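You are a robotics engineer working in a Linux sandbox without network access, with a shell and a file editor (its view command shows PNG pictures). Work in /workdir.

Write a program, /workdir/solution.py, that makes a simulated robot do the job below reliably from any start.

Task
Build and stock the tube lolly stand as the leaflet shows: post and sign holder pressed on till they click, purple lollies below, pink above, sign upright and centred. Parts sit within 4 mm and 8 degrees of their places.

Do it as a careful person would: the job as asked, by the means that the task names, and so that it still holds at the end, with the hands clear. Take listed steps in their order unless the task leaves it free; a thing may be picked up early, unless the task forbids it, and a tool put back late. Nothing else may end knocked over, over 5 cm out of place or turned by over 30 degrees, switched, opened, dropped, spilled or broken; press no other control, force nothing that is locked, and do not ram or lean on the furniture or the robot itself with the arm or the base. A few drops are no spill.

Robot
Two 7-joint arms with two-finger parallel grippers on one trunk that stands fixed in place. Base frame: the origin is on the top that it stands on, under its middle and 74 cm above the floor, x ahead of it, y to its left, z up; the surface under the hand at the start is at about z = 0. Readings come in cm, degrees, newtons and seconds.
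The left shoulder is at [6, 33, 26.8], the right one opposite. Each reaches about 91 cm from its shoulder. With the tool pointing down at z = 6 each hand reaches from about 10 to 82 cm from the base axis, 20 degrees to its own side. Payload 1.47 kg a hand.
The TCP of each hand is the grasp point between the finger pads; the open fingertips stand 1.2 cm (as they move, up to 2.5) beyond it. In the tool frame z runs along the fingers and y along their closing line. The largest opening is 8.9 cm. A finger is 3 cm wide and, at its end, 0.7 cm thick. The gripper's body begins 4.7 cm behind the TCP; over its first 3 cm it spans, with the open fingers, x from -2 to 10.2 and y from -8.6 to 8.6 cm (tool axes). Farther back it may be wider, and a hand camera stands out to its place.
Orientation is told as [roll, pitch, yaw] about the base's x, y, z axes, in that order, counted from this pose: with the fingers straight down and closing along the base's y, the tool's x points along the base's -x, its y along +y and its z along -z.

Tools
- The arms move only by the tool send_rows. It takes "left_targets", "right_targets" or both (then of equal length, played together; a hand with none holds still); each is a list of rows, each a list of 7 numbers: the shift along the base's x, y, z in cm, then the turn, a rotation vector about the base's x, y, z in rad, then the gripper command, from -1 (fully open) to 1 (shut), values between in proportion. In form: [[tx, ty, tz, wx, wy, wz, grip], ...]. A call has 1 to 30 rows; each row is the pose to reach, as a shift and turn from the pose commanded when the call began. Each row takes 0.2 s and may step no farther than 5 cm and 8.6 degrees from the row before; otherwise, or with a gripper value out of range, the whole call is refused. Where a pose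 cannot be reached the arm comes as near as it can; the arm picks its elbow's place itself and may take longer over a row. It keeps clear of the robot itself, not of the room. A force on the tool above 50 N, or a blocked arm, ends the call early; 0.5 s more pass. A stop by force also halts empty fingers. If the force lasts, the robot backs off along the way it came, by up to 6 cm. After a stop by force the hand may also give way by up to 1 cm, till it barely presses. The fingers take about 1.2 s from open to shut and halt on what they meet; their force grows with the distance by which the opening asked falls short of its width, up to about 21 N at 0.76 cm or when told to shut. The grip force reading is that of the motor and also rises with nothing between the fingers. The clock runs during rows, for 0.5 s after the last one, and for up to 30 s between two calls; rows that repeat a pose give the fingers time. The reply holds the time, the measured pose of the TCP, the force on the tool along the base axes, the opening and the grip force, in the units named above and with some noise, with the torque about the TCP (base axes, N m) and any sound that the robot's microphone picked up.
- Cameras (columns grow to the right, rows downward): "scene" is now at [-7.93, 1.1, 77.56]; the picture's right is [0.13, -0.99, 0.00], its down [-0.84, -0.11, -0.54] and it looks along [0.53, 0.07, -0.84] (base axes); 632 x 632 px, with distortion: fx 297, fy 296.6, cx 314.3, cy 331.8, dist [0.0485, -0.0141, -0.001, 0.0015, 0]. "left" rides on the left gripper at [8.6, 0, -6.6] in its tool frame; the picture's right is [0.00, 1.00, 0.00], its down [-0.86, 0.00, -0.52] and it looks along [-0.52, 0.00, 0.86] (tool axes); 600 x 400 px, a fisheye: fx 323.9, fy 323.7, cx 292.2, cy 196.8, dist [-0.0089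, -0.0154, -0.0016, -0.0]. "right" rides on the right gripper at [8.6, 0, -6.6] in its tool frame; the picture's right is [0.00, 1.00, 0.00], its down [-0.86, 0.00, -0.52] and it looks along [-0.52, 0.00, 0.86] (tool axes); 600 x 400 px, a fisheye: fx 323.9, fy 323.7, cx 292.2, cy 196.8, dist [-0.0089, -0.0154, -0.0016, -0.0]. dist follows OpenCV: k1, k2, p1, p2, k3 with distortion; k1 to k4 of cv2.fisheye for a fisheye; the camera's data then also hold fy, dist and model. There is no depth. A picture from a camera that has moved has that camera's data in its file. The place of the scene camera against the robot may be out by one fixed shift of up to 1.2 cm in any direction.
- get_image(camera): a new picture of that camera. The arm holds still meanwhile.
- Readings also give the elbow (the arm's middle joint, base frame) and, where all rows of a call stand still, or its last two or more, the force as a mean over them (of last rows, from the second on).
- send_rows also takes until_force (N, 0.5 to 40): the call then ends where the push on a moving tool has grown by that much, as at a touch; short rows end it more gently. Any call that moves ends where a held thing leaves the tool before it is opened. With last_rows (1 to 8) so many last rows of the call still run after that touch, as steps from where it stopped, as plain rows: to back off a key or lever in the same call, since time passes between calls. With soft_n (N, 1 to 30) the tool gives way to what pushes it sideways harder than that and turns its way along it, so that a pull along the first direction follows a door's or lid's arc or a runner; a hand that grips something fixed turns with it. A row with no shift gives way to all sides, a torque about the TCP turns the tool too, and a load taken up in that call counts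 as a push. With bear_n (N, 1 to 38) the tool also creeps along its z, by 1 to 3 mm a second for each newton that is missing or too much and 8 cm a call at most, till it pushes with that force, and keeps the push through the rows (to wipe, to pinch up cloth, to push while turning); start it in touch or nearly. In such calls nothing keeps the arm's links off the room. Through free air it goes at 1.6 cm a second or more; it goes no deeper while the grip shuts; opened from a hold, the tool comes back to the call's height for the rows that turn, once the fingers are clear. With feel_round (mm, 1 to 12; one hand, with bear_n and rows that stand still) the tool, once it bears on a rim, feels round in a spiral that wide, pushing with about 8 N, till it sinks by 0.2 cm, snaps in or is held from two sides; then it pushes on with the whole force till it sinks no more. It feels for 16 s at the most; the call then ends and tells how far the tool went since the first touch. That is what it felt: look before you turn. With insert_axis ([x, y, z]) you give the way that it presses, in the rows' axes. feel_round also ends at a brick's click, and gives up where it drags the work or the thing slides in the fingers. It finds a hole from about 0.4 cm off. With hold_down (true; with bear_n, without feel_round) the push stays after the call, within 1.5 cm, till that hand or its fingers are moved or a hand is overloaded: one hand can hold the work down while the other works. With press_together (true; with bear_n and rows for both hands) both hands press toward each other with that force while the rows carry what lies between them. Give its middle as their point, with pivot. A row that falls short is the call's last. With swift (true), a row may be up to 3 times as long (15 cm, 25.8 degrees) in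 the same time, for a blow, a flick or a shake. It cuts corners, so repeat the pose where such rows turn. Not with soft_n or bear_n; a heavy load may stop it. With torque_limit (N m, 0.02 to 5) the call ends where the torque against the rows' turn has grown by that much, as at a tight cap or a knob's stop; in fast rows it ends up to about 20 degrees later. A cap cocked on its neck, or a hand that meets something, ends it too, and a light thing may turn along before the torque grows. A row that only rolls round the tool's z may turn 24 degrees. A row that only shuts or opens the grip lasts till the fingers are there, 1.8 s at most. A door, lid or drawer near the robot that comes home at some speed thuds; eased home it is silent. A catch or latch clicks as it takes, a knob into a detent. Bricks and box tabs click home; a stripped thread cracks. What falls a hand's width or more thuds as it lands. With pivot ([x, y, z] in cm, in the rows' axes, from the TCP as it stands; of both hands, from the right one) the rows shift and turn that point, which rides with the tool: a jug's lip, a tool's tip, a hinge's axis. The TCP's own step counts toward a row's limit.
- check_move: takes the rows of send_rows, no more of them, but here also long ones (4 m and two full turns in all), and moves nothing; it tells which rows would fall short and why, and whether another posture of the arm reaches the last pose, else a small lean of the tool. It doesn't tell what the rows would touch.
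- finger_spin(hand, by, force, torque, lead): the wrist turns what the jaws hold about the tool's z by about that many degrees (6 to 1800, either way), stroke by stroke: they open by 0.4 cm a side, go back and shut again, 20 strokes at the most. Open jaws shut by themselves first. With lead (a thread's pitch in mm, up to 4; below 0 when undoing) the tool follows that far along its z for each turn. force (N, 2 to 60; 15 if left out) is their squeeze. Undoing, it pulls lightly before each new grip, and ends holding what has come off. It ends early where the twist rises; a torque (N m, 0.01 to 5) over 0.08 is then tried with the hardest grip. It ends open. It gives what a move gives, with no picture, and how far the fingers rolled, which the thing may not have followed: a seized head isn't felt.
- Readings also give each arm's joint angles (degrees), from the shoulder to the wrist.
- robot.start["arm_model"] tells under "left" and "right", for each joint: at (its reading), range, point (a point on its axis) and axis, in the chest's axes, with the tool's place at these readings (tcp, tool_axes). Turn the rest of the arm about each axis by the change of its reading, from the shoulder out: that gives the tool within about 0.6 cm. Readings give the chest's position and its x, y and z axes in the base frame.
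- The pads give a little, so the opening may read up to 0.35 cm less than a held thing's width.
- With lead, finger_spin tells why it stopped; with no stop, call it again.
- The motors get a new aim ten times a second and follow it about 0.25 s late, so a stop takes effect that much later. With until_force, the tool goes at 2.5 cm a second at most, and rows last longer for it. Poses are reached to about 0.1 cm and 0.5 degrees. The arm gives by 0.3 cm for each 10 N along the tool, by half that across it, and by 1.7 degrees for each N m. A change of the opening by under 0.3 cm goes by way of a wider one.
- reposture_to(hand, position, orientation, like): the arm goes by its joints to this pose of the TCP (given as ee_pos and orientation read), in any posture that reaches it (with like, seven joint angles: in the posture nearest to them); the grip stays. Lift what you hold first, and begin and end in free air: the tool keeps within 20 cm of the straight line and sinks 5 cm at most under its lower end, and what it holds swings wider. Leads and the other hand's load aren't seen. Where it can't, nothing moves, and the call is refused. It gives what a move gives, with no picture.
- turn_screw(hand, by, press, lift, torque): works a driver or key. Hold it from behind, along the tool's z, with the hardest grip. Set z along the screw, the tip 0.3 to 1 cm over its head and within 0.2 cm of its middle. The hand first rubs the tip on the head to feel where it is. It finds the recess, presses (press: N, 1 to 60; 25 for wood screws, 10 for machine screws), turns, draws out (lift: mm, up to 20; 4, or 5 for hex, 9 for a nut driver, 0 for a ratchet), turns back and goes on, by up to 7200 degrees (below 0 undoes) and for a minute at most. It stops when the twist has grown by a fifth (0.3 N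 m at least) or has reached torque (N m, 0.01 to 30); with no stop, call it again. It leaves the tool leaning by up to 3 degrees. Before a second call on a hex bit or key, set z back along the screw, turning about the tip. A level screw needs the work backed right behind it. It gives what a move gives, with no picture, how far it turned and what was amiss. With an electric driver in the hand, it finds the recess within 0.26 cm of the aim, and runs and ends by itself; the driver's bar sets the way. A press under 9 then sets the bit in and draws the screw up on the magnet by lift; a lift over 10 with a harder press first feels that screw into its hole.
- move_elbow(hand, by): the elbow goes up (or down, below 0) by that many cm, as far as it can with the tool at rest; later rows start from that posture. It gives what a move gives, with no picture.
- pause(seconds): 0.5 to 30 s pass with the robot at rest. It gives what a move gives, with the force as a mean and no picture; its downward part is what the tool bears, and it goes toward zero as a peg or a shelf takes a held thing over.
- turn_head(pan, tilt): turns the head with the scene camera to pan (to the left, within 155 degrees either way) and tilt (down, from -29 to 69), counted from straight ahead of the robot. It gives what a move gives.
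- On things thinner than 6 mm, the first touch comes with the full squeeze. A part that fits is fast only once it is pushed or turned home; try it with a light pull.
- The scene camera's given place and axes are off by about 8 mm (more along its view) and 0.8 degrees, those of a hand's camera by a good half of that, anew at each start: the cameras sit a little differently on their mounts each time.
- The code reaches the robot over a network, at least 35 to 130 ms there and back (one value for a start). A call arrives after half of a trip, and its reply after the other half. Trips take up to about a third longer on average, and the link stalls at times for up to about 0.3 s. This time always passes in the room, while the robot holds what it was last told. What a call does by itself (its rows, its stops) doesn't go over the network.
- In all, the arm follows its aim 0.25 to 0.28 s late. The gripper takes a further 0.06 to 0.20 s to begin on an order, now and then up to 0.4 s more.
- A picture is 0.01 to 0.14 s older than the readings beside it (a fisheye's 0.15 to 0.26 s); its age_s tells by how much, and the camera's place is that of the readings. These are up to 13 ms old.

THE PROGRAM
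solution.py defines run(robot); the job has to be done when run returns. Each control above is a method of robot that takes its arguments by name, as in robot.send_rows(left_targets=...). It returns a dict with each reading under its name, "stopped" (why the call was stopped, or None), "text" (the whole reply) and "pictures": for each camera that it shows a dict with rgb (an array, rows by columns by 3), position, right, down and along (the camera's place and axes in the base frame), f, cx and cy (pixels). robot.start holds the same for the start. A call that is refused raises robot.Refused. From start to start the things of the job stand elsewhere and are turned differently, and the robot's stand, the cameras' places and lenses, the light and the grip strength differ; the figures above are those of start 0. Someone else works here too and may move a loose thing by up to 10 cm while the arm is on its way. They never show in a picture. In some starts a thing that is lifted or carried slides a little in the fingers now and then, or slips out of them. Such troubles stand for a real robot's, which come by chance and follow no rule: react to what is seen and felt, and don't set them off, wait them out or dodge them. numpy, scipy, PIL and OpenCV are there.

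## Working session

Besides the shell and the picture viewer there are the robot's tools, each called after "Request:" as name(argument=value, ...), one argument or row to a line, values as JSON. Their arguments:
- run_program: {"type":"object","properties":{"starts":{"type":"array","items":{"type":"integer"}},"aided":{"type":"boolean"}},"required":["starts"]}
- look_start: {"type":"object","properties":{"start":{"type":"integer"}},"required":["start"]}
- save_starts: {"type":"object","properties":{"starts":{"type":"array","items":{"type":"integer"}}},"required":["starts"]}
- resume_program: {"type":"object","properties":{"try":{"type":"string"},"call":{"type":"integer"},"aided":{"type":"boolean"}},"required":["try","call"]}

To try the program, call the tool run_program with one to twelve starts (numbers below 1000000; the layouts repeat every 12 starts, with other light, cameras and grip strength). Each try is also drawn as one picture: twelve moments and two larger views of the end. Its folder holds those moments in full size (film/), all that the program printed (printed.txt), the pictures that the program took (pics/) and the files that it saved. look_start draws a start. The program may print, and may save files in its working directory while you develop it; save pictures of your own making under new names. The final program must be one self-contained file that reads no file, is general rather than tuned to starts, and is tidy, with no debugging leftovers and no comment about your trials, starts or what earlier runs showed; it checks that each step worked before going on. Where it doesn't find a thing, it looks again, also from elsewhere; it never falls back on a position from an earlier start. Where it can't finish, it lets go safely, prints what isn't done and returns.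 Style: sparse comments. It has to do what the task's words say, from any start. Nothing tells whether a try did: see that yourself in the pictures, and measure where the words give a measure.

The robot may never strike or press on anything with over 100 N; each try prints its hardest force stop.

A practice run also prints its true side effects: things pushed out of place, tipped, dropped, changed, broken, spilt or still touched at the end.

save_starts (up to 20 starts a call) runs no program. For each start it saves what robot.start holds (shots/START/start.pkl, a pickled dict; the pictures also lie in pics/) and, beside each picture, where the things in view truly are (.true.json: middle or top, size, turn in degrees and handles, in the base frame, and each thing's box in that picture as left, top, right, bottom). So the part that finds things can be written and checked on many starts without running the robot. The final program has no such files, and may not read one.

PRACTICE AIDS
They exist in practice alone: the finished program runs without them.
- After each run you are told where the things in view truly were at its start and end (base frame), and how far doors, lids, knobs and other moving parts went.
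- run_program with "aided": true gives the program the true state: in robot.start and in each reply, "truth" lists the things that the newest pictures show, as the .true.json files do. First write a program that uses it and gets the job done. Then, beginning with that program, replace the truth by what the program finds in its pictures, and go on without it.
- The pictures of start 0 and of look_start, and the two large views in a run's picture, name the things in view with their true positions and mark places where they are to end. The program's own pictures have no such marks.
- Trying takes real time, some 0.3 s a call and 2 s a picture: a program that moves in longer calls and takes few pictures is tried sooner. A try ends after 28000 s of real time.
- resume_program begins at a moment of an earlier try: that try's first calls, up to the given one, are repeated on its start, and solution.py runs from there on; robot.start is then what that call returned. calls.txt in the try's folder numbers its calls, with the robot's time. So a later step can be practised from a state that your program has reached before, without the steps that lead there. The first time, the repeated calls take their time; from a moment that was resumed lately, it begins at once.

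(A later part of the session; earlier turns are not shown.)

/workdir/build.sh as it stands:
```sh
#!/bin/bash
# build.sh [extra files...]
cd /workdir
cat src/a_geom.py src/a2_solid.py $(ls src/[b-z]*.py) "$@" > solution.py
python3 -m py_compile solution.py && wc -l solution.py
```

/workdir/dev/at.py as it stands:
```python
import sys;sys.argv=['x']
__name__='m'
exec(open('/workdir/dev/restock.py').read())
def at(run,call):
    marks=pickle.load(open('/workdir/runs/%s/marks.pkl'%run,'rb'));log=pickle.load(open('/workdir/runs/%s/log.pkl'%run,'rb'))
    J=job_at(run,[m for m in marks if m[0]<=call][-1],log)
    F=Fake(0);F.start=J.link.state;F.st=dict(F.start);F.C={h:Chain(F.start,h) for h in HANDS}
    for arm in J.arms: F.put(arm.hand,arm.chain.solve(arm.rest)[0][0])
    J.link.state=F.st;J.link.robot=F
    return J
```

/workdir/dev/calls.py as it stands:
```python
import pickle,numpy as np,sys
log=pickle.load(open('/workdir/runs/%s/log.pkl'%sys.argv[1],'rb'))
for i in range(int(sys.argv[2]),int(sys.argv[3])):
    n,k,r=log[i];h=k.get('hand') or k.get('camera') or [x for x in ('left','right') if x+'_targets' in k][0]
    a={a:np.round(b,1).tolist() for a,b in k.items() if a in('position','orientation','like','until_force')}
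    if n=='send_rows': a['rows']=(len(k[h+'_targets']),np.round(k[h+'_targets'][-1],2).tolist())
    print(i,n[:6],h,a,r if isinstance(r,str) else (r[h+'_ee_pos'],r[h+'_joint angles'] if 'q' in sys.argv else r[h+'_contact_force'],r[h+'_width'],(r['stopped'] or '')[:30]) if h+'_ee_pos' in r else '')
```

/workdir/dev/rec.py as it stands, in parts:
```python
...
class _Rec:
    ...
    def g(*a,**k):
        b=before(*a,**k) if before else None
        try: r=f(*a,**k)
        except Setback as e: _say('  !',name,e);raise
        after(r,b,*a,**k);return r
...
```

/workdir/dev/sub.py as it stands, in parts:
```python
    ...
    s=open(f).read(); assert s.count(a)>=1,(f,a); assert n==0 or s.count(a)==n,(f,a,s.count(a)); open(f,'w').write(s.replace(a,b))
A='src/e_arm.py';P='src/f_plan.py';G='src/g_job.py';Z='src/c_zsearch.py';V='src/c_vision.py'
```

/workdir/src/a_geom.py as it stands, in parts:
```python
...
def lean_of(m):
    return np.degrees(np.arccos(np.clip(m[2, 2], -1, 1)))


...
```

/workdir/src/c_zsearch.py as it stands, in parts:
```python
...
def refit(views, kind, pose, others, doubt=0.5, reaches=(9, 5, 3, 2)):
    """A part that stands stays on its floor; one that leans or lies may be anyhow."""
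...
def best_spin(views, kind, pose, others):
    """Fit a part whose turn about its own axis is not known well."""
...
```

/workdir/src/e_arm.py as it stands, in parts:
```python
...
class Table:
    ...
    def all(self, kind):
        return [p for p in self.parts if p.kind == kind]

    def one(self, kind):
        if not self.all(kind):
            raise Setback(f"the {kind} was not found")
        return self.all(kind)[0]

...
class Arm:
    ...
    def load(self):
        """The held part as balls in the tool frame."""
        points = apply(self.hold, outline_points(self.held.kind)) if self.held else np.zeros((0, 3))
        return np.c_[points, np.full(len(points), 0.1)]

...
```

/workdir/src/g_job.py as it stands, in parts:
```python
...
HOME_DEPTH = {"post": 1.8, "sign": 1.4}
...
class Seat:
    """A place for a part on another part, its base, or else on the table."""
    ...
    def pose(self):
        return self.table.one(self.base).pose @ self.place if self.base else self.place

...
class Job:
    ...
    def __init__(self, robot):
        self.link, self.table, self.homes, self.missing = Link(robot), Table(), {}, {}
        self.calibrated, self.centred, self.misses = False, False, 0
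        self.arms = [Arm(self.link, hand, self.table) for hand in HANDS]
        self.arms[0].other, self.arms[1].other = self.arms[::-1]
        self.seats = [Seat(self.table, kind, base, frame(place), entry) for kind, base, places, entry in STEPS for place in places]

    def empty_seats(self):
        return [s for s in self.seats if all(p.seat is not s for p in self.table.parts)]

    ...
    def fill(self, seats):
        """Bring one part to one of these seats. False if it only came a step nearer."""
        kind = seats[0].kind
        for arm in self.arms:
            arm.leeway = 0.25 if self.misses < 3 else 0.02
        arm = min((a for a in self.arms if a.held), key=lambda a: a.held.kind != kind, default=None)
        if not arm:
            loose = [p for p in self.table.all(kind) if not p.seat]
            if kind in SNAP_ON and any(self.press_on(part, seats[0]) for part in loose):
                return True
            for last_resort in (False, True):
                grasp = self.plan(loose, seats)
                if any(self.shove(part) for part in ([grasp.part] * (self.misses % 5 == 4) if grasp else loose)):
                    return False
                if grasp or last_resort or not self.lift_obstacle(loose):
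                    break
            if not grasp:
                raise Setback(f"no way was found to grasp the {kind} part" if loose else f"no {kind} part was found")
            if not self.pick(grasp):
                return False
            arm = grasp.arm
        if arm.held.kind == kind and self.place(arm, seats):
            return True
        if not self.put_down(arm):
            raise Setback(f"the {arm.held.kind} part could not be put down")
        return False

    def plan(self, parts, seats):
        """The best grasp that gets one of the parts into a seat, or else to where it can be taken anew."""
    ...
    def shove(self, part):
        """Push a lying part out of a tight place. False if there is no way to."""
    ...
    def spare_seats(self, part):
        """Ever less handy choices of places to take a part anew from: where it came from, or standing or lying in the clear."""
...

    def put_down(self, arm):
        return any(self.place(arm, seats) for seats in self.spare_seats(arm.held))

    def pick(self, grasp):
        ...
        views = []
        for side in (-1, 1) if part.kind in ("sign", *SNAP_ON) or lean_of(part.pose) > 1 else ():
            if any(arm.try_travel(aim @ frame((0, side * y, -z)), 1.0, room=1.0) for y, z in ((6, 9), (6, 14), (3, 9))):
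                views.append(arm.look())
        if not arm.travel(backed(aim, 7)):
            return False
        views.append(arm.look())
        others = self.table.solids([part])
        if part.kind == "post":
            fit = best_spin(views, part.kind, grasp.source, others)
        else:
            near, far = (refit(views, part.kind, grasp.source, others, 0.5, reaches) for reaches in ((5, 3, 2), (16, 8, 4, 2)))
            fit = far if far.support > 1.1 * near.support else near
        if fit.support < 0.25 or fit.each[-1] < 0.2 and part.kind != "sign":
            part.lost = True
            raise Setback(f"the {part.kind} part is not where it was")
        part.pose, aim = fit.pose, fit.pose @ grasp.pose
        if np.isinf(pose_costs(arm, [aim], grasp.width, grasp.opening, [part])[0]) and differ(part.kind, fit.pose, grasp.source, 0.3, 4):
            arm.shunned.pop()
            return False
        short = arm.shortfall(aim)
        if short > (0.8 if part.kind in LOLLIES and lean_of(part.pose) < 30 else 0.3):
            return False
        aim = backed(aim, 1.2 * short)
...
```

```bash
cd /workdir; cat > /tmp/an2.py <<'E'
exec(open('/workdir/dev/at.py').read())
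import time,os
run,call=os.environ['R'],int(os.environ['C'])
J=at(run,call)
marks=pickle.load(open('/workdir/runs/%s/marks.pkl'%run,'rb'))
for k,p,s,l in marks[0][2]:
    if k in('post','sign'): J.homes[k]=Seat(J.table,k,None,p,HOME_DEPTH[k])
post=J.table.one('post');seats=[s for s in J.empty_seats() if s.kind=='post']
t=time.time()
for c in J.spare_seats(post): print(len(c),[(np.round(s.pose[:2,3]).tolist(),round(lean_of(s.pose))) for s in c][:6],round(time.time()-t),flush=True)
if '177' in run:
    q=min(J.table.all('purple'),key=lambda p:np.linalg.norm(p.pose[:2,3]-(40.2,3)));q.lost=True
    J.arms[0].held,J.arms[0].hold=q,np.eye(4)
else:
    for a in J.arms:a.leeway=0.02
t=time.time();g=J.plan([post],seats)
print(call,np.round(post.pose[:3,3],2),post.lost,'plan',g and (g.arm.hand,round(g.total,1),g.width),round(time.time()-t),flush=True)
E
(R=065_start177 C=277 OMP_NUM_THREADS=1 timeout 150 python3 /tmp/an2.py > /tmp/a177.txt 2>&1 &); R=065_start179 C=208 OMP_NUM_THREADS=1 timeout 150 python3 /tmp/an2.py; sleep 2; cat /tmp/a177.txt; grep -n "_LIMIT" dev/rec.py | cut -c1-200; python3 dev/calls.py 065_start177 275 279 | cut -c1-200;  python3 dev/calls.py 065_start179 206 210 | cut -c1-200
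```

```text
1 [([16.0, 9.0], 0)] 20
9 [([13.0, -40.0], 90), ([16.0, -46.0], 90), ([40.0, 18.0], 90), ([51.0, 24.0], 90), ([48.0, 30.0], 90), ([16.0, -34.0], 90)] 37
8 [([24.0, -46.0], 90), ([27.0, -40.0], 90), ([24.0, -34.0], 90), ([16.0, -34.0], 90), ([37.0, 24.0], 90), ([27.0, -28.0], 90)] 37
208 [34.45 -1.63  1.26] False plan ('right', np.float64(12.0), 2.06) 41
1 [([13.0, 4.0], 0)] 24
9 [([42.0, 24.0], 90), ([50.0, 24.0], 90), ([53.0, 30.0], 90), ([50.0, 36.0], 90), ([42.0, 34.0], 90), ([50.0, 34.0], 90)] 40
7 [([39.0, 30.0], 90), ([42.0, 36.0], 90), ([39.0, 40.0], 90), ([53.0, 40.0], 90), ([16.0, -34.0], 90), ([24.0, -22.0], 90)] 40
8:_OUT=[];_LIMIT=900
22:            if len(s.log)>_LIMIT: raise RuntimeError('call limit')
275 repost right {'position': [33.6, -9.7, 21.8], 'orientation': [-0.0, -25.0, 90.0], 'like': [29.6, -29.8, 0.0, 151.5, 29.1, 49.2, 102.1]} ([33.61, -9.69, 21.77], [0.1, -0.1, -0.3], 8.89, '')
276 get_im right {} 
277 repost right {'position': [41.0, -33.0, 40.0], 'orientation': [-0.0, 0.0, -180.0], 'like': [-0.0, -23.0, 0.0, 111.1, 0.0, 91.8, -0.0]} ([41.0, -32.97, 40.01], [0.3, 0.9, -0.8], 8.89, '')
278 send_r left {'rows': (2, [0.0, 0.0, 0.0, 0.0, 0.0, 0.0, 0.16])} ([40.96, 33.0, 39.95], [0.2, -0.3, 0.6], 3.75, '')
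206 repost right {'position': [35.3, -5.0, 21.8], 'orientation': [-0.0, -25.0, 90.0], 'like': [35.4, -21.1, 0.0, 145.2, 29.3, 44.7, 106.3]} ([35.41, -4.97, 21.76], [0.6, -0.1, -0.4], 8.9, '')
207 get_im right {} 
208 repost right {'position': [41.0, -33.0, 40.0], 'orientation': [-0.0, 0.0, -180.0], 'like': [-0.0, -22.9, 0.0, 111.1, -0.0, 91.8, -0.0]} ([41.01, -33.04, 40.01], [0.0, -0.6, 0.0], 8.9, '')
209 send_r left {'rows': (2, [0.0, 0.0, 0.0, 0.0, 0.0, 0.0, 1.0])} ([40.99, 32.98, 40.03], [0.0, 0.8, 0.0], 0.02, '')
```

```bash
cd /workdir; cat /tmp/a177.txt | tail -1; cat > /tmp/lim.py <<'E'
_LIMIT=210
_fill0=Job.fill
def _fill1(j,seats):
    if seats[0].kind=='tier': raise RuntimeError('post is on')
    return _fill0(j,seats)
Job.fill=_fill1
E
python3 dev/mkresume.py 065_start179 208 -52 66.5; ./build.sh /tmp/res.py dev/rec.py /tmp/lim.py
```

```text
277 [29.2   2.03  3.01] False plan ('right', np.float64(17.0), 1.25) 45
208 stock
2126 solution.py
```

Request:
resume_program(
  try="065_start179",
  call=208,
  aided=true,
)

```text
start 179: the program ran to its end; ended at 1020 s after 210 calls; force stops 0; side effects: none; picture: runs/067_start179/film.png
truly, at the start (base frame, cm): weighted stand foot middle [35.3, 7.7, 1.9], turned -81.0 degrees; upper tier middle [14.6, 21.5, 1.2], turned 3.0 degrees; stand sign middle [23.2, -9.7, 5.1], turned -93.0 degrees; purple tube lolly middle [21.5, 40.1, 4.0], turned -33.0 degrees; purple tube lolly middle [34.6, 49.5, 4.0], turned -44.0 degrees; purple tube lolly middle [44.2, 20.9, 4.0], turned -128.0 degrees; purple tube lolly middle [33.1, 27.9, 4.0], turned -94.0 degrees; pink tube lolly middle [41.4, -16.4, 4.0], turned 129.0 degrees; pink tube lolly middle [41.4, -31.5, 4.4], turned -46.0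 degrees; pink tube lolly middle [14.6, -19.5, 4.0], turned -55.0 degrees; pink tube lolly middle [29.7, -10.7, 4.0], turned 81.0 degrees; stand post middle [16.2, 9.1, 8.2], turned -84.0 degrees; sign holder middle [13.2, -10.4, 3.9], turned 172.0 degrees; leaflet middle [59.7, -1.0, 13.3], turned -94.0 degrees; grape lolly tray middle [33.0, 39.0, 1.1], turned -90.0 degrees; sign rest middle [23.2, -9.7, 1.0], turned -93.0 degrees
truly, at the end (base frame, cm): weighted stand foot middle [35.3, 7.7, 1.9], turned -81.0 degrees; upper tier middle [14.6, 21.5, 1.2], turned 3.0 degrees; stand sign middle [23.2, -10.0, 5.1], turned -94.0 degrees; purple tube lolly middle [36.4, 1.2, 5.8], turned -98.0 degrees; purple tube lolly middle [28.9, 6.7, 5.8], turned 180.0 degrees; purple tube lolly middle [41.9, 8.7, 5.8], turned -120.0 degrees; purple tube lolly middle [34.3, 14.2, 5.8], turned -131.0 degrees; pink tube lolly middle [41.4, -16.4, 4.0], turned 129.0 degrees; pink tube lolly middle [41.2, -31.7, 4.4], turned -42.0 degrees; pink tube lolly middle [14.6, -19.5, 4.0], turned -55.0 degrees; pink tube lolly middle [29.7, -10.7, 4.0], turned 81.0 degrees; stand post middle [30.7, -18.1, 1.3], turned 139.0 degrees; sign holder middle [13.2, -10.4, 3.9], turned 172.0 degrees; strawberry lolly tray middle [36.0, -28.4, 1.1], turned -94.0 degrees; sign rest middle [23.2, -9.7, 1.0], turned -93.0 degrees; parts block middle [16.6, 5.6, 1.3], turned -84.0 degrees
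RuntimeError: call limit
calls 211, real 619 s, cpu 407 s
```

```bash
cd /workdir; cp keep/v3.py solution.py; cat /tmp/a177.txt | tail -1; cut -c1-200 runs/067*/dev.txt
```

```text
277 [29.2   2.03  3.01] False plan ('right', np.float64(17.0), 1.25) 45
  33 STOCK 15 views; edges [-52.   66.5  66. ] 
  33       post  [34.45 -1.63  1.26] lean 89 err[0.01 0.08 0.07 0.14 0.15]
  33       sign  [23.19 -9.71  0.6 ] lean 0 err[-0.01  0.29 -0.    0.89  0.  ]
  33       missing [] empty 8
  39 SHOVE True post [34.45 -1.63  1.26] -> [34.45 -1.63  1.26]
  49 SHOVE True post [34.45 -1.63  1.26] -> [34.45 -1.63  1.26]
  59 SHOVE True post [34.45 -1.63  1.26] -> [34.45 -1.63  1.26]
  59 PICK post right [34.45 -1.63  1.26] lean 89 cost 12.0 pitch 90
  77    hover err[0.06 0.08 0.07 0.17 0.19] sup [0.81 0.73 0.64] n 390
  80    picked True w 2.31
  80    placed False  err[ 0.17  0.02  3.49 -1.32  0.9 ] sup [0.76 0.65 0.63] n408
  80    placed False  err[ 0.17  0.02  3.49 -1.32  0.9 ] sup [0.76 0.65 0.63] n408
  89    hold  err[ 0.01  0.05  0.05  0.28 -0.55] sup [0.56 0.74] n247 tip moved [0.14 0.05 0.05] swing 0.8
  91    push True off [0.04 0.01 0.1 ] F [0.3 0.  0.8]
  93    placed True  err[-0.04 -0.11 -2.05  0.    0.  ] sup [0.55 0.74] n246
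 107 SHOVE True post [ 34.39 -14.27   1.25] -> [ 31.36 -19.51   1.25]
 107 PICK post right [ 31.36 -19.51   1.25] lean 90 cost 9.6 pitch 45
 120    picked False w 3.67
 120 PICK post left [ 31.31 -19.15   1.29] lean 90 cost 9.7 pitch 60
 135    picked False w 3.64
 135 PICK post left [ 31.35 -19.06   1.17] lean 89 cost 8.8 pitch 45
 148    picked False w 3.64
 148 PICK post left [ 31.34 -19.1    1.13] lean 89 cost 9.7 pitch 45
 162    picked False w 3.64
 173 SHOVE True post [ 31.33 -19.1    1.33] -> [ 27.23 -27.14   1.33]
 173 PICK post left [ 27.23 -27.14   1.33] lean 90 cost 9.9 pitch 120
 181   [refused reposture_to: it found no way there; nothing moved]
 197    picked False w 2.89
 210 SHOVE True post [ 24.34 -25.07   1.54] -> [ 26.1  -23.18   1.54]
 210 PICK post left [ 26.1  -23.18   1.54] lean 91 cost 12.2 pitch 90
 210 Traceback (most recent call last):
  File "solution.py", line 2112, in run
    try: _run(REC)
         ~~~~^^^^^
  File "solution.py", line 2018, in run
    job.work()
    ~~~~~~~~^^
  File "solution.py", line 1514, in work
    if not self.fill([s for s in seats if s.kind == seats[0].kind]):
           ~~~~~~~~~^^^^^^^^^^^^^^^^^^^^^^^^^^^^^^^^^^^^^^^^^^^^^^^
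  File "solution.py", line 2125, in _fill1
    return _fill0(j,seats)
  File "solution.py", line 1706, in fill
    if not self.pick(grasp):
           ~~~~~~~~~^^^^^^^
  File "solution.py", line 2073, in g
    try: r=f(*a,**k)
           ~^^^^^^^^
  File "solution.py", line 1798, in pick
    arm.other.make_way(aim)
    ~~~~~~~~~~~~~~~~~~^^^^^
  File "solution.py", line 1257, in make_way
    self.park()
    ~~~~~~~~~^^
  File "solution.py", line 1270, in park
    while not self.travel(self.rest, 1.0):
              ~~~~~~~~~~~^^^^^^^^^^^^^^^^
  File "solution.py", line 1227, in travel
    if self.try_travel(goal, within):
       ~~~~~~~~~~~~~~~^^^^^^^^^^^^^^
  File "solution.py", line 1216, in try_travel
    self.reach(route[0], within=1.0)
    ~~~~~~~~~~^^^^^^^^^^^^^^^^^^^^^^
  File "solution.py", line 1107, in reach
    stopped = self.glide(goal, step, **options)
  File "solution.py", line 1097, in glide
    stopped = self.rows([whole * (i + 1) / count for i in range(min(count, 30))], **options)["stopped"]
              ~~~~~~~~~^^^^^^^^^^^^^^^^^^^^^^^^^^^^^^^^^^^^^^^^^^^^^^^^^^^^^^^^^^^^^^^^^^^^^
  File "solution.py", line 1075, in rows
    reply = self.link.call("send_rows", **{f"{self.hand}_targets": [[*map(float, r), self.grip] for r in rows]}, **options)
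  File "solution.py", line 979, in call
    reply = getattr(self.robot, name)(**arguments)
  File "solution.py", line 2052, in call
    if len(s.log)>_LIMIT: raise RuntimeError('call limit')
                          ^^^^^^^^^^^^^^^^^^^^^^^^^^^^^^^^
RuntimeError: call limit
```

```bash
cd /workdir; python3 dev/calls.py 067_start179 93 163 | cut -c1-250; python3 - <<'E'
import pickle
log=pickle.load(open('/workdir/runs/067_start179/log.pkl','rb'))
for i,(n,k,r) in enumerate(log):
    if n=='check_move': print(i,r['text'][:400])
E
```

```text
93 send_r right {'rows': (4, [0.83, -0.41, 5.93, 0.0, 0.0, 0.0, 0.28])} ([39.51, -8.01, 9.22], [-0.7, 0.2, 0.2], 3.25, '')
94 send_r left {'rows': (4, [-2.11, 0.02, 7.72, 0.0, 0.0, 0.0, -1.0])} ([17.84, -14.49, 28.94], [-0.8, -0.1, -0.1], 8.88, '')
95 repost left {'position': [15.0, 10.8, 42.0], 'orientation': [-0.0, 0.0, 33.9], 'like': [68.0, -41.7, 0.0, 120.1, -0.0, 101.6, -78.1]} ([15.04, 10.83, 42.04], [-0.4, -0.7, 0.4], 8.88, '')
96 repost left {'position': [29.5, 28.0, 42.0], 'orientation': [-0.0, 0.0, 154.2], 'like': [12.0, -41.7, 0.0, 120.1, -0.0, 101.6, -13.8]} ([29.45, 28.05, 41.97], [0.6, -0.1, -1.1], 8.88, '')
97 repost left {'position': [41.0, 33.0, 44.0], 'orientation': [0.0, 0.0, 180.0], 'like': [0.0, -20.6, 0.0, 102.3, -0.0, 98.3, 0.0]} ([41.01, 33.04, 44.0], [-0.3, -0.1, -0.7], 8.88, '')
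98 send_r left {'until_force': 8, 'rows': (2, [-0.01, -0.03, -4.0, 0.0, 0.0, -0.01, -1.0])} ([41.0, 33.03, 39.93], [0.4, -1.2, 0.7], 8.88, '')
99 send_r right {'rows': (2, [0.0, 0.0, 0.0, 0.0, 0.0, 0.0, 1.0])} ([39.51, -7.98, 9.19], [0.2, 0.2, -0.1], 0.0, '')
100 send_r right {'rows': (2, [0.0, 0.0, 4.0, 0.0, 0.0, 0.0, 1.0])} ([39.62, -7.92, 13.19], [0.2, -0.6, 0.2], 0.0, '')
101 repost right {'position': [44.2, -1.3, 14.1], 'orientation': [-10.0, 2.9, -134.0], 'like': [35.9, 10.3, 0.0, 120.0, 13.7, 49.4, -19.3]} ([44.2, -1.38, 14.19], [0.2, 0.0, -0.1], 0.0, '')
102 send_r right {'until_force': 8, 'rows': (2, [0.01, 0.04, -4.06, 0.0, 0.0, -0.0, 1.0])} ([44.09, -1.38, 10.2], [-0.9, 0.4, 0.3], 0.0, '')
103 send_r right {'rows': (2, [-0.15, 0.52, -3.02, -0.0, -0.0, -0.0, 1.0])} ([43.94, -0.86, 7.19], [-0.4, 0.5, 1.2], 0.0, '')
104 send_r right {'until_force': 3, 'rows': (9, [-0.35, 0.62, -3.94, -0.0, -0.0, -0.0, 1.0])} ([43.74, -0.13, 3.19], [-0.1, 0.3, -0.1], 0.0, '')
105 send_r right {'until_force': 4, 'rows': (14, [-3.45, -5.82, 0.06, 0.0, 0.0, 0.0, 1.0])} ([40.19, -5.96, 3.26], [-0.3, -0.1, 0.6], 0.0, '')
106 send_r right {'rows': (1, [0.25, 0.43, 0.0, 0.0, 0.0, 0.0, 1.0])} ([40.55, -5.54, 3.25], [0.7, -0.4, -0.7], 0.0, '')
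107 send_r right {'rows': (5, [0.6, -1.09, 6.89, 0.0, 0.0, 0.0, 1.0])} ([41.06, -6.67, 10.05], [0.6, -0.4, -0.1], 0.0, '')
108 send_r right {'rows': (2, [0.0, 0.0, 0.0, 0.0, 0.0, 0.0, 0.18])} ([41.08, -6.62, 10.04], [0.7, -0.5, -0.3], 3.67, '')
109 send_r right {'rows': (2, [0.0, 0.0, 4.0, 0.0, 0.0, 0.0, 0.18])} ([41.03, -6.62, 14.21], [0.1, 0.4, -0.5], 3.67, '')
110 repost right {'position': [42.9, -8.1, 13.4], 'orientation': [11.9, 44.4, 68.4], 'like': [39.3, 39.1, 0.0, 80.7, -9.1, 105.0, 157.0]} ([42.84, -8.08, 13.35], [-1.0, 1.3, -0.5], 3.67, '')
111 send_r right {'until_force': 8, 'rows': (2, [0.02, 0.01, -4.0, -0.0, -0.0, -0.0, 0.18])} ([42.75, -8.07, 9.51], [-0.1, 0.9, 0.8], 3.67, '')
112 get_im right {} 
113 send_r right {'rows': (2, [0.0, 0.0, 4.0, 0.0, 0.0, 0.0, 0.18])} ([42.64, -8.06, 13.22], [0.1, -0.5, -0.1], 3.67, '')
114 repost right {'position': [35.2, -3.6, 14.7], 'orientation': [11.9, 44.4, 68.4], 'like': [47.2, 32.9, 0.0, 88.4, -3.2, 104.2, 164.2]} ([35.26, -3.71, 14.68], [0.3, 0.4, 0.3], 3.67, '')
115 send_r right {'until_force': 8, 'rows': (2, [-0.1, 0.09, -4.0, -0.0, -0.0, -0.0, 0.18])} ([35.04, -3.52, 10.57], [0.3, 0.6, -0.3], 3.67, '')
116 get_im right {} 
117 send_r right {'rows': (2, [0.0, 0.0, 4.0, 0.0, 0.0, 0.0, 0.18])} ([34.84, -3.48, 14.66], [0.6, 0.3, -0.3], 3.67, '')
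118 repost right {'position': [39.4, -7.7, 16.4], 'orientation': [11.9, 44.4, 68.4], 'like': [41.6, 32.1, 0.0, 86.8, -7.4, 106.1, 159.0]} ([39.37, -7.63, 16.33], [0.7, 0.2, -0.6], 3.67, '')
119 send_r right {'until_force': 8, 'rows': (4, [0.04, -0.08, -7.93, -0.0, -0.0, -0.0, 0.18])} ([39.53, -7.86, 8.43], [-0.4, 0.2, -0.5], 3.67, '')
120 get_im right {} 
121 send_r right {'rows': (4, [0.0, 0.0, 8.0, 0.0, 0.0, 0.0, 0.18])} ([39.43, -7.92, 16.51], [-0.2, 0.2, 0.3], 3.67, '')
122 repost right {'position': [41.0, -33.0, 40.0], 'orientation': [-0.0, 0.0, -180.0], 'like': [-0.0, -22.9, 0.0, 111.1, -0.0, 91.8, -0.0]} ([41.0, -33.0, 40.03], [-0.8, -0.8, -0.1], 3.67, '')
123 send_r right {'rows': (2, [0.0, 0.0, 0.0, 0.0, 0.0, 0.0, -1.0])} ([41.01, -32.99, 40.03], [-0.4, 0.3, 0.3], 8.85, '')
124 send_r left {'rows': (2, [0.0, 0.0, 0.0, 0.0, 0.0, 0.0, 0.18])} ([40.98, 33.01, 39.94], [1.5, -0.6, 0.5], 3.64, '')
125 repost left {'position': [42.4, -9.6, 15.4], 'orientation': [-3.3, 29.9, 61.2], 'like': [40.9, 16.6, 0.0, 113.3, 40.3, 47.3, -104.2]} ([42.33, -9.67, 15.35], [0.2, -0.3, 0.1], 3.64, '')
126 send_r left {'until_force': 8, 'rows': (2, [0.05, 0.02, -3.91, -0.0, 0.0, 0.0, 0.18])} ([42.31, -9.63, 11.61], [0.6, 0.1, 0.2], 3.64, '')
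127 get_im left {} 
128 send_r left {'rows': (2, [0.0, 0.0, 4.0, 0.0, 0.0, 0.0, 0.18])} ([42.46, -9.53, 15.61], [0.2, 0.4, -0.6], 3.64, '')
129 repost left {'position': [31.7, -4.2, 14.8], 'orientation': [-3.3, 29.9, 61.2], 'like': [46.2, -2.4, 0.0, 138.7, 45.5, 40.0, -106.4]} ([31.64, -4.16, 14.87], [-0.7, -0.8, 0.2], 3.64, '')
130 send_r left {'until_force': 8, 'rows': (2, [0.07, -0.02, -4.02, 0.0, -0.0, -0.0, 0.18])} ([31.71, -4.06, 10.86], [-0.4, 0.1, 0.3], 3.64, '')
131 get_im left {} 
132 send_r left {'rows': (2, [0.0, 0.0, 4.0, 0.0, 0.0, 0.0, 0.18])} ([31.91, -4.13, 15.02], [-0.3, 0.1, -0.3], 3.64, '')
133 repost left {'position': [36.7, -7.8, 13.4], 'orientation': [-3.3, 29.9, 61.2], 'like': [44.8, 9.6, 0.0, 126.4, 45.1, 40.8, -107.2]} ([36.69, -7.81, 13.43], [0.1, 0.2, 0.9], 3.64, '')
134 send_r left {'until_force': 8, 'rows': (2, [-0.03, -0.03, -4.01, -0.0, 0.0, -0.0, 0.18])} ([36.45, -7.89, 9.39], [0.3, -0.6, 0.2], 3.64, '')
135 get_im left {} 
136 send_r left {'rows': (2, [0.0, 0.0, 0.0, 0.0, 0.0, 0.0, 0.18])} ([36.45, -7.9, 9.38], [-0.3, -0.5, -0.3], 3.64, '')
137 send_r left {'rows': (2, [0.0, 0.0, 4.0, 0.0, 0.0, 0.0, 0.18])} ([36.62, -7.95, 13.59], [0.0, -0.5, -0.2], 3.64, '')
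138 repost left {'position': [42.9, -7.5, 13.0], 'orientation': [19.0, 42.7, 76.1], 'like': [31.4, 27.6, 0.0, 103.9, 49.8, 68.2, -107.8]} ([42.87, -7.56, 13.08], [0.4, -0.2, 0.5], 3.64, '')
139 send_r left {'until_force': 8, 'rows': (2, [0.03, 0.07, -4.05, -0.0, -0.0, -0.0, 0.18])} ([43.0, -7.41, 8.9], [-0.7, -0.5, 0.6], 3.64, '')
140 get_im left {} 
141 send_r left {'rows': (2, [0.0, 0.0, 4.0, 0.0, 0.0, 0.0, 0.18])} ([43.0, -7.41, 12.83], [0.3, -0.3, 0.3], 3.64, '')
142 repost left {'position': [35.1, -3.5, 15.2], 'orientation': [19.0, 42.7, 76.1], 'like': [32.6, 11.1, 0.0, 124.0, 51.6, 65.2, -110.2]} ([35.04, -3.49, 15.19], [0.2, -0.3, 0.7], 3.64, '')
143 send_r left {'until_force': 8, 'rows': (2, [0.08, -0.02, -4.01, 0.0, 0.0, -0.0, 0.18])} ([35.32, -3.73, 11.17], [-0.3, -0.3, 0.3], 3.64, '')
144 get_im left {} 
145 send_r left {'rows': (2, [0.0, 0.0, 4.0, 0.0, 0.0, 0.0, 0.18])} ([35.32, -3.49, 15.13], [-1.0, -0.1, 0.1], 3.64, '')
146 repost left {'position': [39.4, -7.3, 16.4], 'orientation': [19.0, 42.7, 76.1], 'like': [33.2, 19.1, 0.0, 111.0, 50.2, 68.0, -105.7]} ([39.33, -7.32, 16.35], [0.5, -0.6, -0.5], 3.64, '')
147 send_r left {'until_force': 8, 'rows': (4, [0.03, 0.07, -7.99, 0.0, -0.0, 0.0, 0.18])} ([39.41, -7.27, 8.36], [-0.4, 0.0, -0.9], 3.64, '')
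148 get_im left {} 
149 send_r left {'rows': (2, [0.0, 0.0, 0.0, 0.0, 0.0, 0.0, 0.18])} ([39.41, -7.26, 8.37], [0.0, -0.3, 0.1], 3.64, '')
150 send_r left {'rows': (4, [0.0, 0.0, 8.0, 0.0, 0.0, 0.0, 0.18])} ([39.41, -7.15, 16.33], [0.3, 0.3, -0.2], 3.64, '')
151 repost left {'position': [45.1, -8.8, 12.9], 'orientation': [14.0, 42.7, 72.4], 'like': [31.9, 30.1, 0.0, 99.9, 49.6, 66.3, -108.9]} ([45.08, -8.79, 12.95], [-0.6, -0.1, -0.2], 3.64, '')
152 send_r left {'until_force': 8, 'rows': (2, [0.0, -0.02, -4.0, -0.0, -0.0, 0.0, 0.18])} ([45.05, -8.87, 8.8], [0.2, 0.2, 0.3], 3.64, '')
153 get_im left {} 
154 send_r left {'rows': (2, [0.0, 0.0, 4.0, 0.0, 0.0, 0.0, 0.18])} ([45.12, -8.82, 12.71], [0.4, -0.7, -0.5], 3.64, '')
155 repost left {'position': [34.6, -3.4, 15.1], 'orientation': [14.0, 42.7, 72.4], 'like': [33.8, 8.5, 0.0, 127.2, 52.7, 61.6, -112.9]} ([34.56, -3.36, 15.05], [0.8, -0.2, 0.3], 3.64, '')
156 send_r left {'until_force': 8, 'rows': (2, [0.02, -0.04, -3.97, -0.0, 0.0, 0.0, 0.18])} ([34.67, -3.36, 11.01], [-0.4, -0.4, -0.3], 3.64, '')
157 get_im left {} 
158 send_r left {'rows': (2, [0.0, 0.0, 4.0, 0.0, 0.0, 0.0, 0.18])} ([34.64, -3.26, 15.07], [-1.2, 0.0, 0.0], 3.64, '')
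159 repost left {'position': [39.0, -7.2, 16.6], 'orientation': [14.0, 42.7, 72.4], 'like': [34.2, 16.5, 0.0, 114.1, 50.8, 64.6, -108.2]} ([39.0, -7.19, 16.52], [-0.5, 0.8, -0.6], 3.64, '')
160 send_r left {'until_force': 8, 'rows': (4, [-0.03, -0.02, -7.93, -0.0, 0.0, 0.0, 0.18])} ([39.09, -7.13, 8.96], [0.5, -0.9, -0.8], 3.64, '')
161 send_r left {'until_force': 8, 'rows': (1, [-0.12, -0.08, -0.37, 0.0, 0.0, 0.0, 0.18])} ([39.01, -7.25, 8.54], [-0.3, -0.3, -0.1], 3.64, '')
162 get_im left {} 
75 every row is in reach
```

```bash
cd /workdir; grep -n "def best_spin" -A14 src/*.py | cut -c1-200; grep -n "def differ" -A8 src/*.py | cut -c1-200; python3 - <<'E'
exec(open('/workdir/dev/lib.py').read())
marks=pickle.load(open('/workdir/runs/067_start179/marks.pkl','rb'))
last=None
for m in marks:
    p=[x[1] for x in m[2] if x[0]=='post'][0]
    print(m[0],m[1],p[:3,3],'spin %.0f'%np.degrees(np.arctan2(p[2,0],p[2,1])),'axis',p[:3,2])
E
```

```text
src/c_zsearch.py:91:def best_spin(views, kind, pose, others):
src/c_zsearch.py-92-    """Fit a part whose turn about its own axis is not known well."""
src/c_zsearch.py-93-    def best(start, yaws, reaches):
src/c_zsearch.py-94-        return max((refit(views, kind, start @ upright(0, 0, 0, yaw), others, 0.4, reaches) for yaw in yaws), key=lambda f: f.agreeing)
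src/c_zsearch.py-95-
src/c_zsearch.py-96-    if kind == "leaflet":
src/c_zsearch.py-97-        return refit(views, kind, pose, others, 1.5, (24, 12, 6, 3))
src/c_zsearch.py-98-    if kind == "post":
src/c_zsearch.py-99-        return best(refit(views, kind, pose, others).pose, range(-80, 81, 20), (4, 2))
src/c_zsearch.py-100-    if kind in ("foot", "tier"):
src/c_zsearch.py-101-        plate = refit(views, kind + " plate", pose, others).pose
src/c_zsearch.py-102-        return best(best(plate, range(-40, 41, 10), (5, 2)).pose, (0, 90), (2,))
src/c_zsearch.py-103-    return refit(views, kind, pose, others)
src/c_zsearch.py-104-
src/c_zsearch.py-105-
src/c_zsearch.py:218:def differ(kind, a, b, distance, degrees):
src/c_zsearch.py-219-    """Whether two poses of a part are apart by more than that, its symmetry aside."""
src/c_zsearch.py-220-    turned = a[:3, :3].T @ b[:3, :3]
src/c_zsearch.py-221-    spin = 0 if kind in LOLLIES else abs(wrap(yaw_of(turned), 180))
src/c_zsearch.py-222-    return np.linalg.norm(apply(a, middle_of(kind)) - apply(b, middle_of(kind))) > distance or max(lean_of(turned), spin) > degrees
src/c_zsearch.py-223-
src/c_zsearch.py-224-
src/c_zsearch.py-225-def calibrate(views, parts, reaches, others=()):
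src/c_zsearch.py-226-    """Fit the cameras' mounts together with the places of parts that stand flat."""
33 stock [34.45 -1.63  1.26] spin -128 axis [-0.98 -0.17  0.01]
39 shove [34.45 -1.63  1.26] spin -128 axis [-0.98 -0.17  0.01]
49 shove [34.45 -1.63  1.26] spin -128 axis [-0.98 -0.17  0.01]
59 shove [34.45 -1.63  1.26] spin -128 axis [-0.98 -0.17  0.01]
80 picked [34.61 -1.75  4.78] spin 39 axis [-0.99 -0.17  0.  ]
80 placed [34.61 -1.75  4.78] spin 39 axis [-0.99 -0.17  0.  ]
80 placed [34.61 -1.75  4.78] spin 39 axis [-0.99 -0.17  0.  ]
89 hold [ 34.42 -14.11   3.28] spin 38 axis [0.5  0.86 0.01]
93 placed [ 34.39 -14.27   1.25] spin 39 axis [0.5  0.87 0.  ]
107 shove [ 31.36 -19.51   1.25] spin 39 axis [0.5  0.87 0.  ]
120 picked [ 31.31 -19.15   1.29] spin 177 axis [0.46 0.89 0.  ]
135 picked [ 31.35 -19.06   1.17] spin 164 axis [0.46 0.89 0.01]
148 picked [ 31.34 -19.1    1.13] spin 70 axis [0.46 0.89 0.02]
162 picked [ 31.33 -19.1    1.33] spin 177 axis [ 0.45  0.89 -0.  ]
173 shove [ 27.23 -27.14   1.33] spin 177 axis [ 0.45  0.89 -0.  ]
197 picked [ 24.34 -25.07   1.54] spin 61 axis [ 0.68  0.73 -0.02]
210 shove [ 26.1  -23.18   1.54] spin 61 axis [ 0.68  0.73 -0.02]
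```

```bash
cd /workdir; python3 - <<'E'
p='src/g_job.py';s=open(p).read()
def rep(a,b):
    global s
    assert s.count(a)==1,a
    s=s.replace(a,b)
rep('''        self.calibrated, self.centred, self.misses = False, False, 0
''','''        self.calibrated, self.centred, self.misses, self.put_aside = False, False, 0, None
''')
rep('''                if any(self.shove(part) for part in ([grasp.part] * (self.misses % 5 == 4) if grasp else loose)):
''','''                stuck = [grasp.part] * (self.misses % 5 == 4 and grasp.part is not self.put_aside) if grasp else loose
                if any(self.shove(part) for part in stuck):
''')
rep('''    def put_down(self, arm):
''','''    def put_down(self, arm):
        self.put_aside = arm.held
''')
rep('''        if part.kind == "post":
            fit = best_spin(views, part.kind, grasp.source, others)
        else:
            near, far = (refit(views, part.kind, grasp.source, others, 0.5, reaches) for reaches in ((5, 3, 2), (16, 8, 4, 2)))
            fit = far if far.support > 1.1 * near.support else near
''','''        near, far = (refit(views, part.kind, grasp.source, others, 0.5, reaches) for reaches in ((5, 3, 2), (16, 8, 4, 2)))
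        if part.kind == "post":
            far = best_spin(views, part.kind, grasp.source, others)
        fit = far if far.support > 1.1 * near.support or part.kind == "post" and lean_of(part.pose) < 30 else near
''')
open(p,'w').write(s)
E
sed -i 's/_LIMIT=210/_LIMIT=175/' /tmp/lim.py; ./build.sh /tmp/res.py dev/rec.py /tmp/lim.py; python3 dev/calls.py 067_start179 33 59 | cut -c1-250
```

```text
2127 solution.py
33 repost right {'position': [41.0, -33.0, 40.0], 'orientation': [-0.0, 0.0, -180.0], 'like': [-0.0, -22.9, 0.0, 111.1, -0.0, 91.8, -0.0]} ([41.01, -33.02, 40.02], [-0.6, -0.5, -0.2], 8.9, '')
34 send_r left {'rows': (2, [0.0, 0.0, 0.0, 0.0, 0.0, 0.0, 1.0])} ([41.01, 33.0, 39.98], [0.4, 1.1, 0.6], 0.01, '')
35 repost left {'position': [33.9, -3.2, 14.5], 'orientation': [0.7, 21.4, -151.5], 'like': [60.8, 3.8, 0.0, 128.8, -28.5, 50.0, 108.2]} ([33.91, -3.23, 14.43], [-0.6, -0.7, 0.5], 0.01, '')
36 send_r left {'until_force': 8, 'rows': (2, [0.0, -0.01, -3.95, -0.0, -0.0, 0.0, 1.0])} ([33.84, -3.2, 10.53], [0.4, -0.4, -0.1], 0.01, '')
37 send_r left {'rows': (2, [1.06, 0.45, -2.84, 0.0, 0.0, 0.0, 1.0])} ([35.06, -2.69, 7.73], [0.7, -0.8, 0.5], 0.01, '')
38 send_r left {'until_force': 3, 'rows': (8, [1.14, 0.59, -3.76, 0.0, 0.0, -0.01, 1.0])} ([36.03, -2.23, 4.18], [0.4, -1.8, 0.2], 0.01, 'stopped in row 8 (left hand): ')
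39 send_r left {'rows': (5, [-2.26, -1.17, 6.52, 0.0, 0.0, 0.0, 1.0])} ([33.67, -3.41, 10.57], [1.0, 0.2, -0.5], 0.01, '')
40 send_r left {'rows': (2, [0.0, 0.0, 4.0, 0.0, 0.0, 0.0, 1.0])} ([33.81, -3.51, 14.63], [0.2, 0.3, 0.6], 0.01, '')
41 repost left {'position': [41.0, 33.0, 40.0], 'orientation': [-0.0, 0.0, -180.0], 'like': [0.0, -22.9, 0.0, 111.1, -0.0, 91.8, 0.0]} ([40.93, 32.99, 39.95], [0.1, 0.0, -0.6], 0.01, '')
42 send_r left {'rows': (2, [0.0, 0.0, 0.0, 0.0, 0.0, 0.0, -1.0])} ([40.98, 32.97, 39.98], [0.2, -0.1, -0.1], 8.87, '')
43 send_r right {'rows': (2, [0.0, 0.0, 0.0, 0.0, 0.0, 0.0, 1.0])} ([41.0, -32.99, 39.97], [-0.1, -0.2, 0.3], 0.03, '')
44 repost right {'position': [33.9, -3.2, 14.5], 'orientation': [0.7, 21.4, -151.5], 'like': [47.8, -14.9, 0.0, 154.7, -21.3, 21.4, 38.1]} ([33.89, -3.25, 14.47], [0.1, -0.8, 0.1], 0.03, '')
45 send_r right {'until_force': 8, 'rows': (2, [0.02, 0.01, -3.99, -0.0, 0.0, -0.0, 1.0])} ([34.1, -3.25, 10.31], [0.0, -0.6, 0.1], 0.03, '')
46 send_r right {'rows': (2, [0.8, 0.5, -2.62, -0.0, -0.0, -0.0, 1.0])} ([34.74, -2.8, 7.85], [0.4, 0.4, 0.4], 0.03, '')
47 send_r right {'rows': (1, [0.16, 0.05, -0.16, 0.0, 0.0, -0.0, 1.0])} ([34.9, -2.81, 7.66], [0.0, 0.1, 0.7], 0.03, '')
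48 send_r right {'until_force': 3, 'rows': (8, [1.3, 0.71, -3.69, -0.0, -0.0, 0.01, 1.0])} ([36.06, -2.02, 4.33], [-0.3, 0.3, 1.0], 0.03, 'stopped in row 8 (right hand):')
49 send_r right {'rows': (5, [-2.3, -1.12, 6.52, 0.0, 0.0, 0.0, 1.0])} ([33.71, -3.06, 10.9], [0.4, -0.2, -0.9], 0.03, '')
50 send_r right {'rows': (2, [0.0, 0.0, 4.0, 0.0, 0.0, 0.0, 1.0])} ([33.51, -3.08, 14.94], [-0.6, 0.6, 0.5], 0.03, '')
51 repost right {'position': [41.0, -33.0, 40.0], 'orientation': [-0.0, 0.0, -180.0], 'like': [-0.0, -22.9, 0.0, 111.1, -0.0, 91.8, -0.0]} ([40.98, -32.99, 39.99], [-0.3, 0.1, 0.1], 0.03, '')
52 send_r right {'rows': (2, [0.0, 0.0, 0.0, 0.0, 0.0, 0.0, -1.0])} ([40.98, -32.98, 39.99], [-0.2, 0.3, -0.1], 8.86, '')
53 send_r left {'rows': (2, [0.0, 0.0, 0.0, 0.0, 0.0, 0.0, 1.0])} ([40.98, 32.97, 39.96], [-0.6, -0.1, 0.3], 0.0, '')
54 repost left {'position': [33.9, -3.2, 14.5], 'orientation': [0.7, 21.4, -151.5], 'like': [60.8, 3.8, 0.0, 128.8, -28.5, 50.0, 108.2]} ([33.89, -3.23, 14.45], [0.0, -0.6, 0.0], 0.0, '')
55 send_r left {'until_force': 8, 'rows': (2, [0.02, -0.01, -3.97, -0.0, 0.0, -0.0, 1.0])} ([33.92, -3.3, 10.59], [0.3, -0.7, -0.2], 0.0, '')
56 send_r left {'rows': (2, [0.98, 0.55, -2.9, 0.0, -0.0, -0.0, 1.0])} ([34.96, -2.74, 7.48], [-1.0, 0.3, 0.2], 0.0, '')
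57 send_r left {'rows': (1, [-0.06, -0.01, 0.21, 0.0, -0.0, -0.0, 1.0])} ([34.85, -2.67, 7.76], [0.7, -0.2, 0.1], 0.0, '')
58 send_r left {'until_force': 3, 'rows': (9, [1.35, 0.57, -3.79, -0.0, 0.0, -0.0, 1.0])} ([36.19, -2.19, 4.34], [-0.5, 0.5, 1.6], 0.0, 'stopped in row 9 (left hand): ')
```

Request:
resume_program(
  try="065_start179",
  call=208,
  aided=true,
)

```text
start 179: the program ran to its end; ended at 824 s after 175 calls; force stops 0; side effects: none; picture: runs/068_start179/film.png
truly, at the start (base frame, cm): weighted stand foot middle [35.3, 7.7, 1.9], turned -81.0 degrees; upper tier middle [14.6, 21.5, 1.2], turned 3.0 degrees; stand sign middle [23.2, -9.7, 5.1], turned -93.0 degrees; purple tube lolly middle [21.5, 40.1, 4.0], turned -33.0 degrees; purple tube lolly middle [34.6, 49.5, 4.0], turned -44.0 degrees; purple tube lolly middle [44.2, 20.9, 4.0], turned -128.0 degrees; purple tube lolly middle [33.1, 27.9, 4.0], turned -94.0 degrees; pink tube lolly middle [41.4, -16.4, 4.0], turned 129.0 degrees; pink tube lolly middle [41.4, -31.5, 4.4], turned -46.0 degrees; pink tube lolly middle [14.6, -19.5, 4.0], turned -55.0 degrees; pink tube lolly middle [29.7, -10.7, 4.0], turned 81.0 degrees; stand post middle [16.2, 9.1, 8.2], turned -84.0 degrees; sign holder middle [13.2, -10.4, 3.9], turned 172.0 degrees; leaflet middle [59.7, -1.0, 13.3], turned -94.0 degrees; grape lolly tray middle [33.0, 39.0, 1.1], turned -90.0 degrees; sign rest middle [23.2, -9.7, 1.0], turned -93.0 degrees
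truly, at the end (base frame, cm): weighted stand foot middle [35.3, 7.7, 1.9], turned -81.0 degrees; upper tier middle [14.6, 21.5, 1.2], turned 3.0 degrees; stand sign middle [21.3, -11.9, 5.1], turned -61.0 degrees; purple tube lolly middle [36.4, 1.2, 5.8], turned -99.0 degrees; purple tube lolly middle [28.9, 6.7, 5.8], turned 180.0 degrees; purple tube lolly middle [41.9, 8.7, 5.8], turned -120.0 degrees; purple tube lolly middle [34.3, 14.2, 5.8], turned -131.0 degrees; pink tube lolly middle [41.4, -16.4, 4.0], turned 129.0 degrees; pink tube lolly middle [41.4, -31.5, 4.4], turned -46.0 degrees; pink tube lolly middle [14.6, -19.5, 4.0], turned -55.0 degrees; pink tube lolly middle [29.7, -10.7, 4.0], turned 81.0 degrees; stand post middle [35.3, 7.7, 9.4], turned 97.0 degrees; sign holder middle [13.2, -10.4, 3.9], turned 172.0 degrees; parts block middle [16.6, 5.6, 1.3], turned -84.0 degrees; sign rest middle [21.0, -10.6, 1.0], turned -62.0 degrees; leaflet middle [59.7, -1.0, 13.3], turned -94.0 degrees
Setback: the fingers met something on their way to the post part.
RuntimeError: post is on
calls 176, real 348 s, cpu 174 s
```

```bash
cd /workdir; cp keep/v3.py solution.py; cut -c1-200 runs/068*/dev.txt | grep -v '^  *File\|^    [a-z ~^]*[a-z~^(]' | head -60
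```

```text
  33 STOCK 15 views; edges [-52.   66.5  66. ] 
  33       post  [34.45 -1.63  1.26] lean 89 err[0.01 0.08 0.07 0.14 0.15]
  33       sign  [23.19 -9.71  0.6 ] lean 0 err[-0.01  0.29 -0.    0.89  0.  ]
  33       missing [] empty 8
  42 SHOVE True post [34.45 -1.63  1.26] -> [31.5  -2.16  1.26]
  53 SHOVE True post [31.5  -2.16  1.26] -> [28.58 -2.67  1.26]
  53 PICK post right [28.58 -2.67  1.26] lean 89 cost 20.4 pitch 60
  67   ! pick the fingers met something on their way to the post part
 105 STOCK 15 views; edges [-52.   66.5  66. ] 
 105       post  [28.68 -2.45  1.08] lean 89 err[ 0.01 -0.05 -0.07  0.87 -0.19]
 105       tray  [32.91 38.6   0.  ] lean 0 err[-0.09 -0.4   0.   -0.09  0.  ]
 105       rest  [ 21.26 -12.01   0.  ] lean 0 err[ 0.26 -1.41  0.    0.57  0.  ]
 105       missing [] empty 8
 105 PICK post left [28.68 -2.45  1.08] lean 89 cost 10.7 pitch 90
 120    hover err[ 0.02  0.   -0.05  0.76 -0.07] sup [0.58 0.64 0.62] n 479
 123    picked True w 2.4
 123    placed False  err[ 0.07 -0.12  3.64  0.65 -0.1 ] sup [0.41 0.62 0.51] n484
 123    placed False  err[ 0.07 -0.12  3.64  0.65 -0.1 ] sup [0.41 0.62 0.51] n484
 130    hold  err[ 0.08 -0.05 -0.01  0.5  -0.93] sup [0.52 0.61] n315 tip moved [-0.   -0.04 -0.1 ] swing -0.1
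 132    push True off [-0.08  0.01  0.11] F [0.1 0.7 0.4]
 134    placed True  err[ 0.09 -0.09 -2.09  1.   -1.  ] sup [0.51 0.61] n315
 134 PICK post right [51.24 24.01  1.21] lean 90 cost 13.1 pitch 45
 157    hover err[-0.    0.04 -0.07  1.17 -0.41] sup [0.64 0.72] n 304
 160    picked True w 2.25
 167    base foot err[ 0.05  0.03  0.   -0.22  0.  ] sup [0.44 0.46] n657 moved 0.00 0.0
 167    hold  err[ 0.08  0.07  0.07  1.88 -0.18] sup [0.45 0.64] n327 tip moved [ 0.05  0.11 -0.13] swing 0.6
 171   [send_rows ['heard: snap']]
 172    push True off [ 0.13 -0.01  0.04] F [-0.2 -4.5 16.2]
 175    placed True seat err[-0.15  0.03 -3.85  1.78 -1.  ] sup [0.45 0.63] n328
 175 Traceback (most recent call last):
RuntimeError: post is on
```

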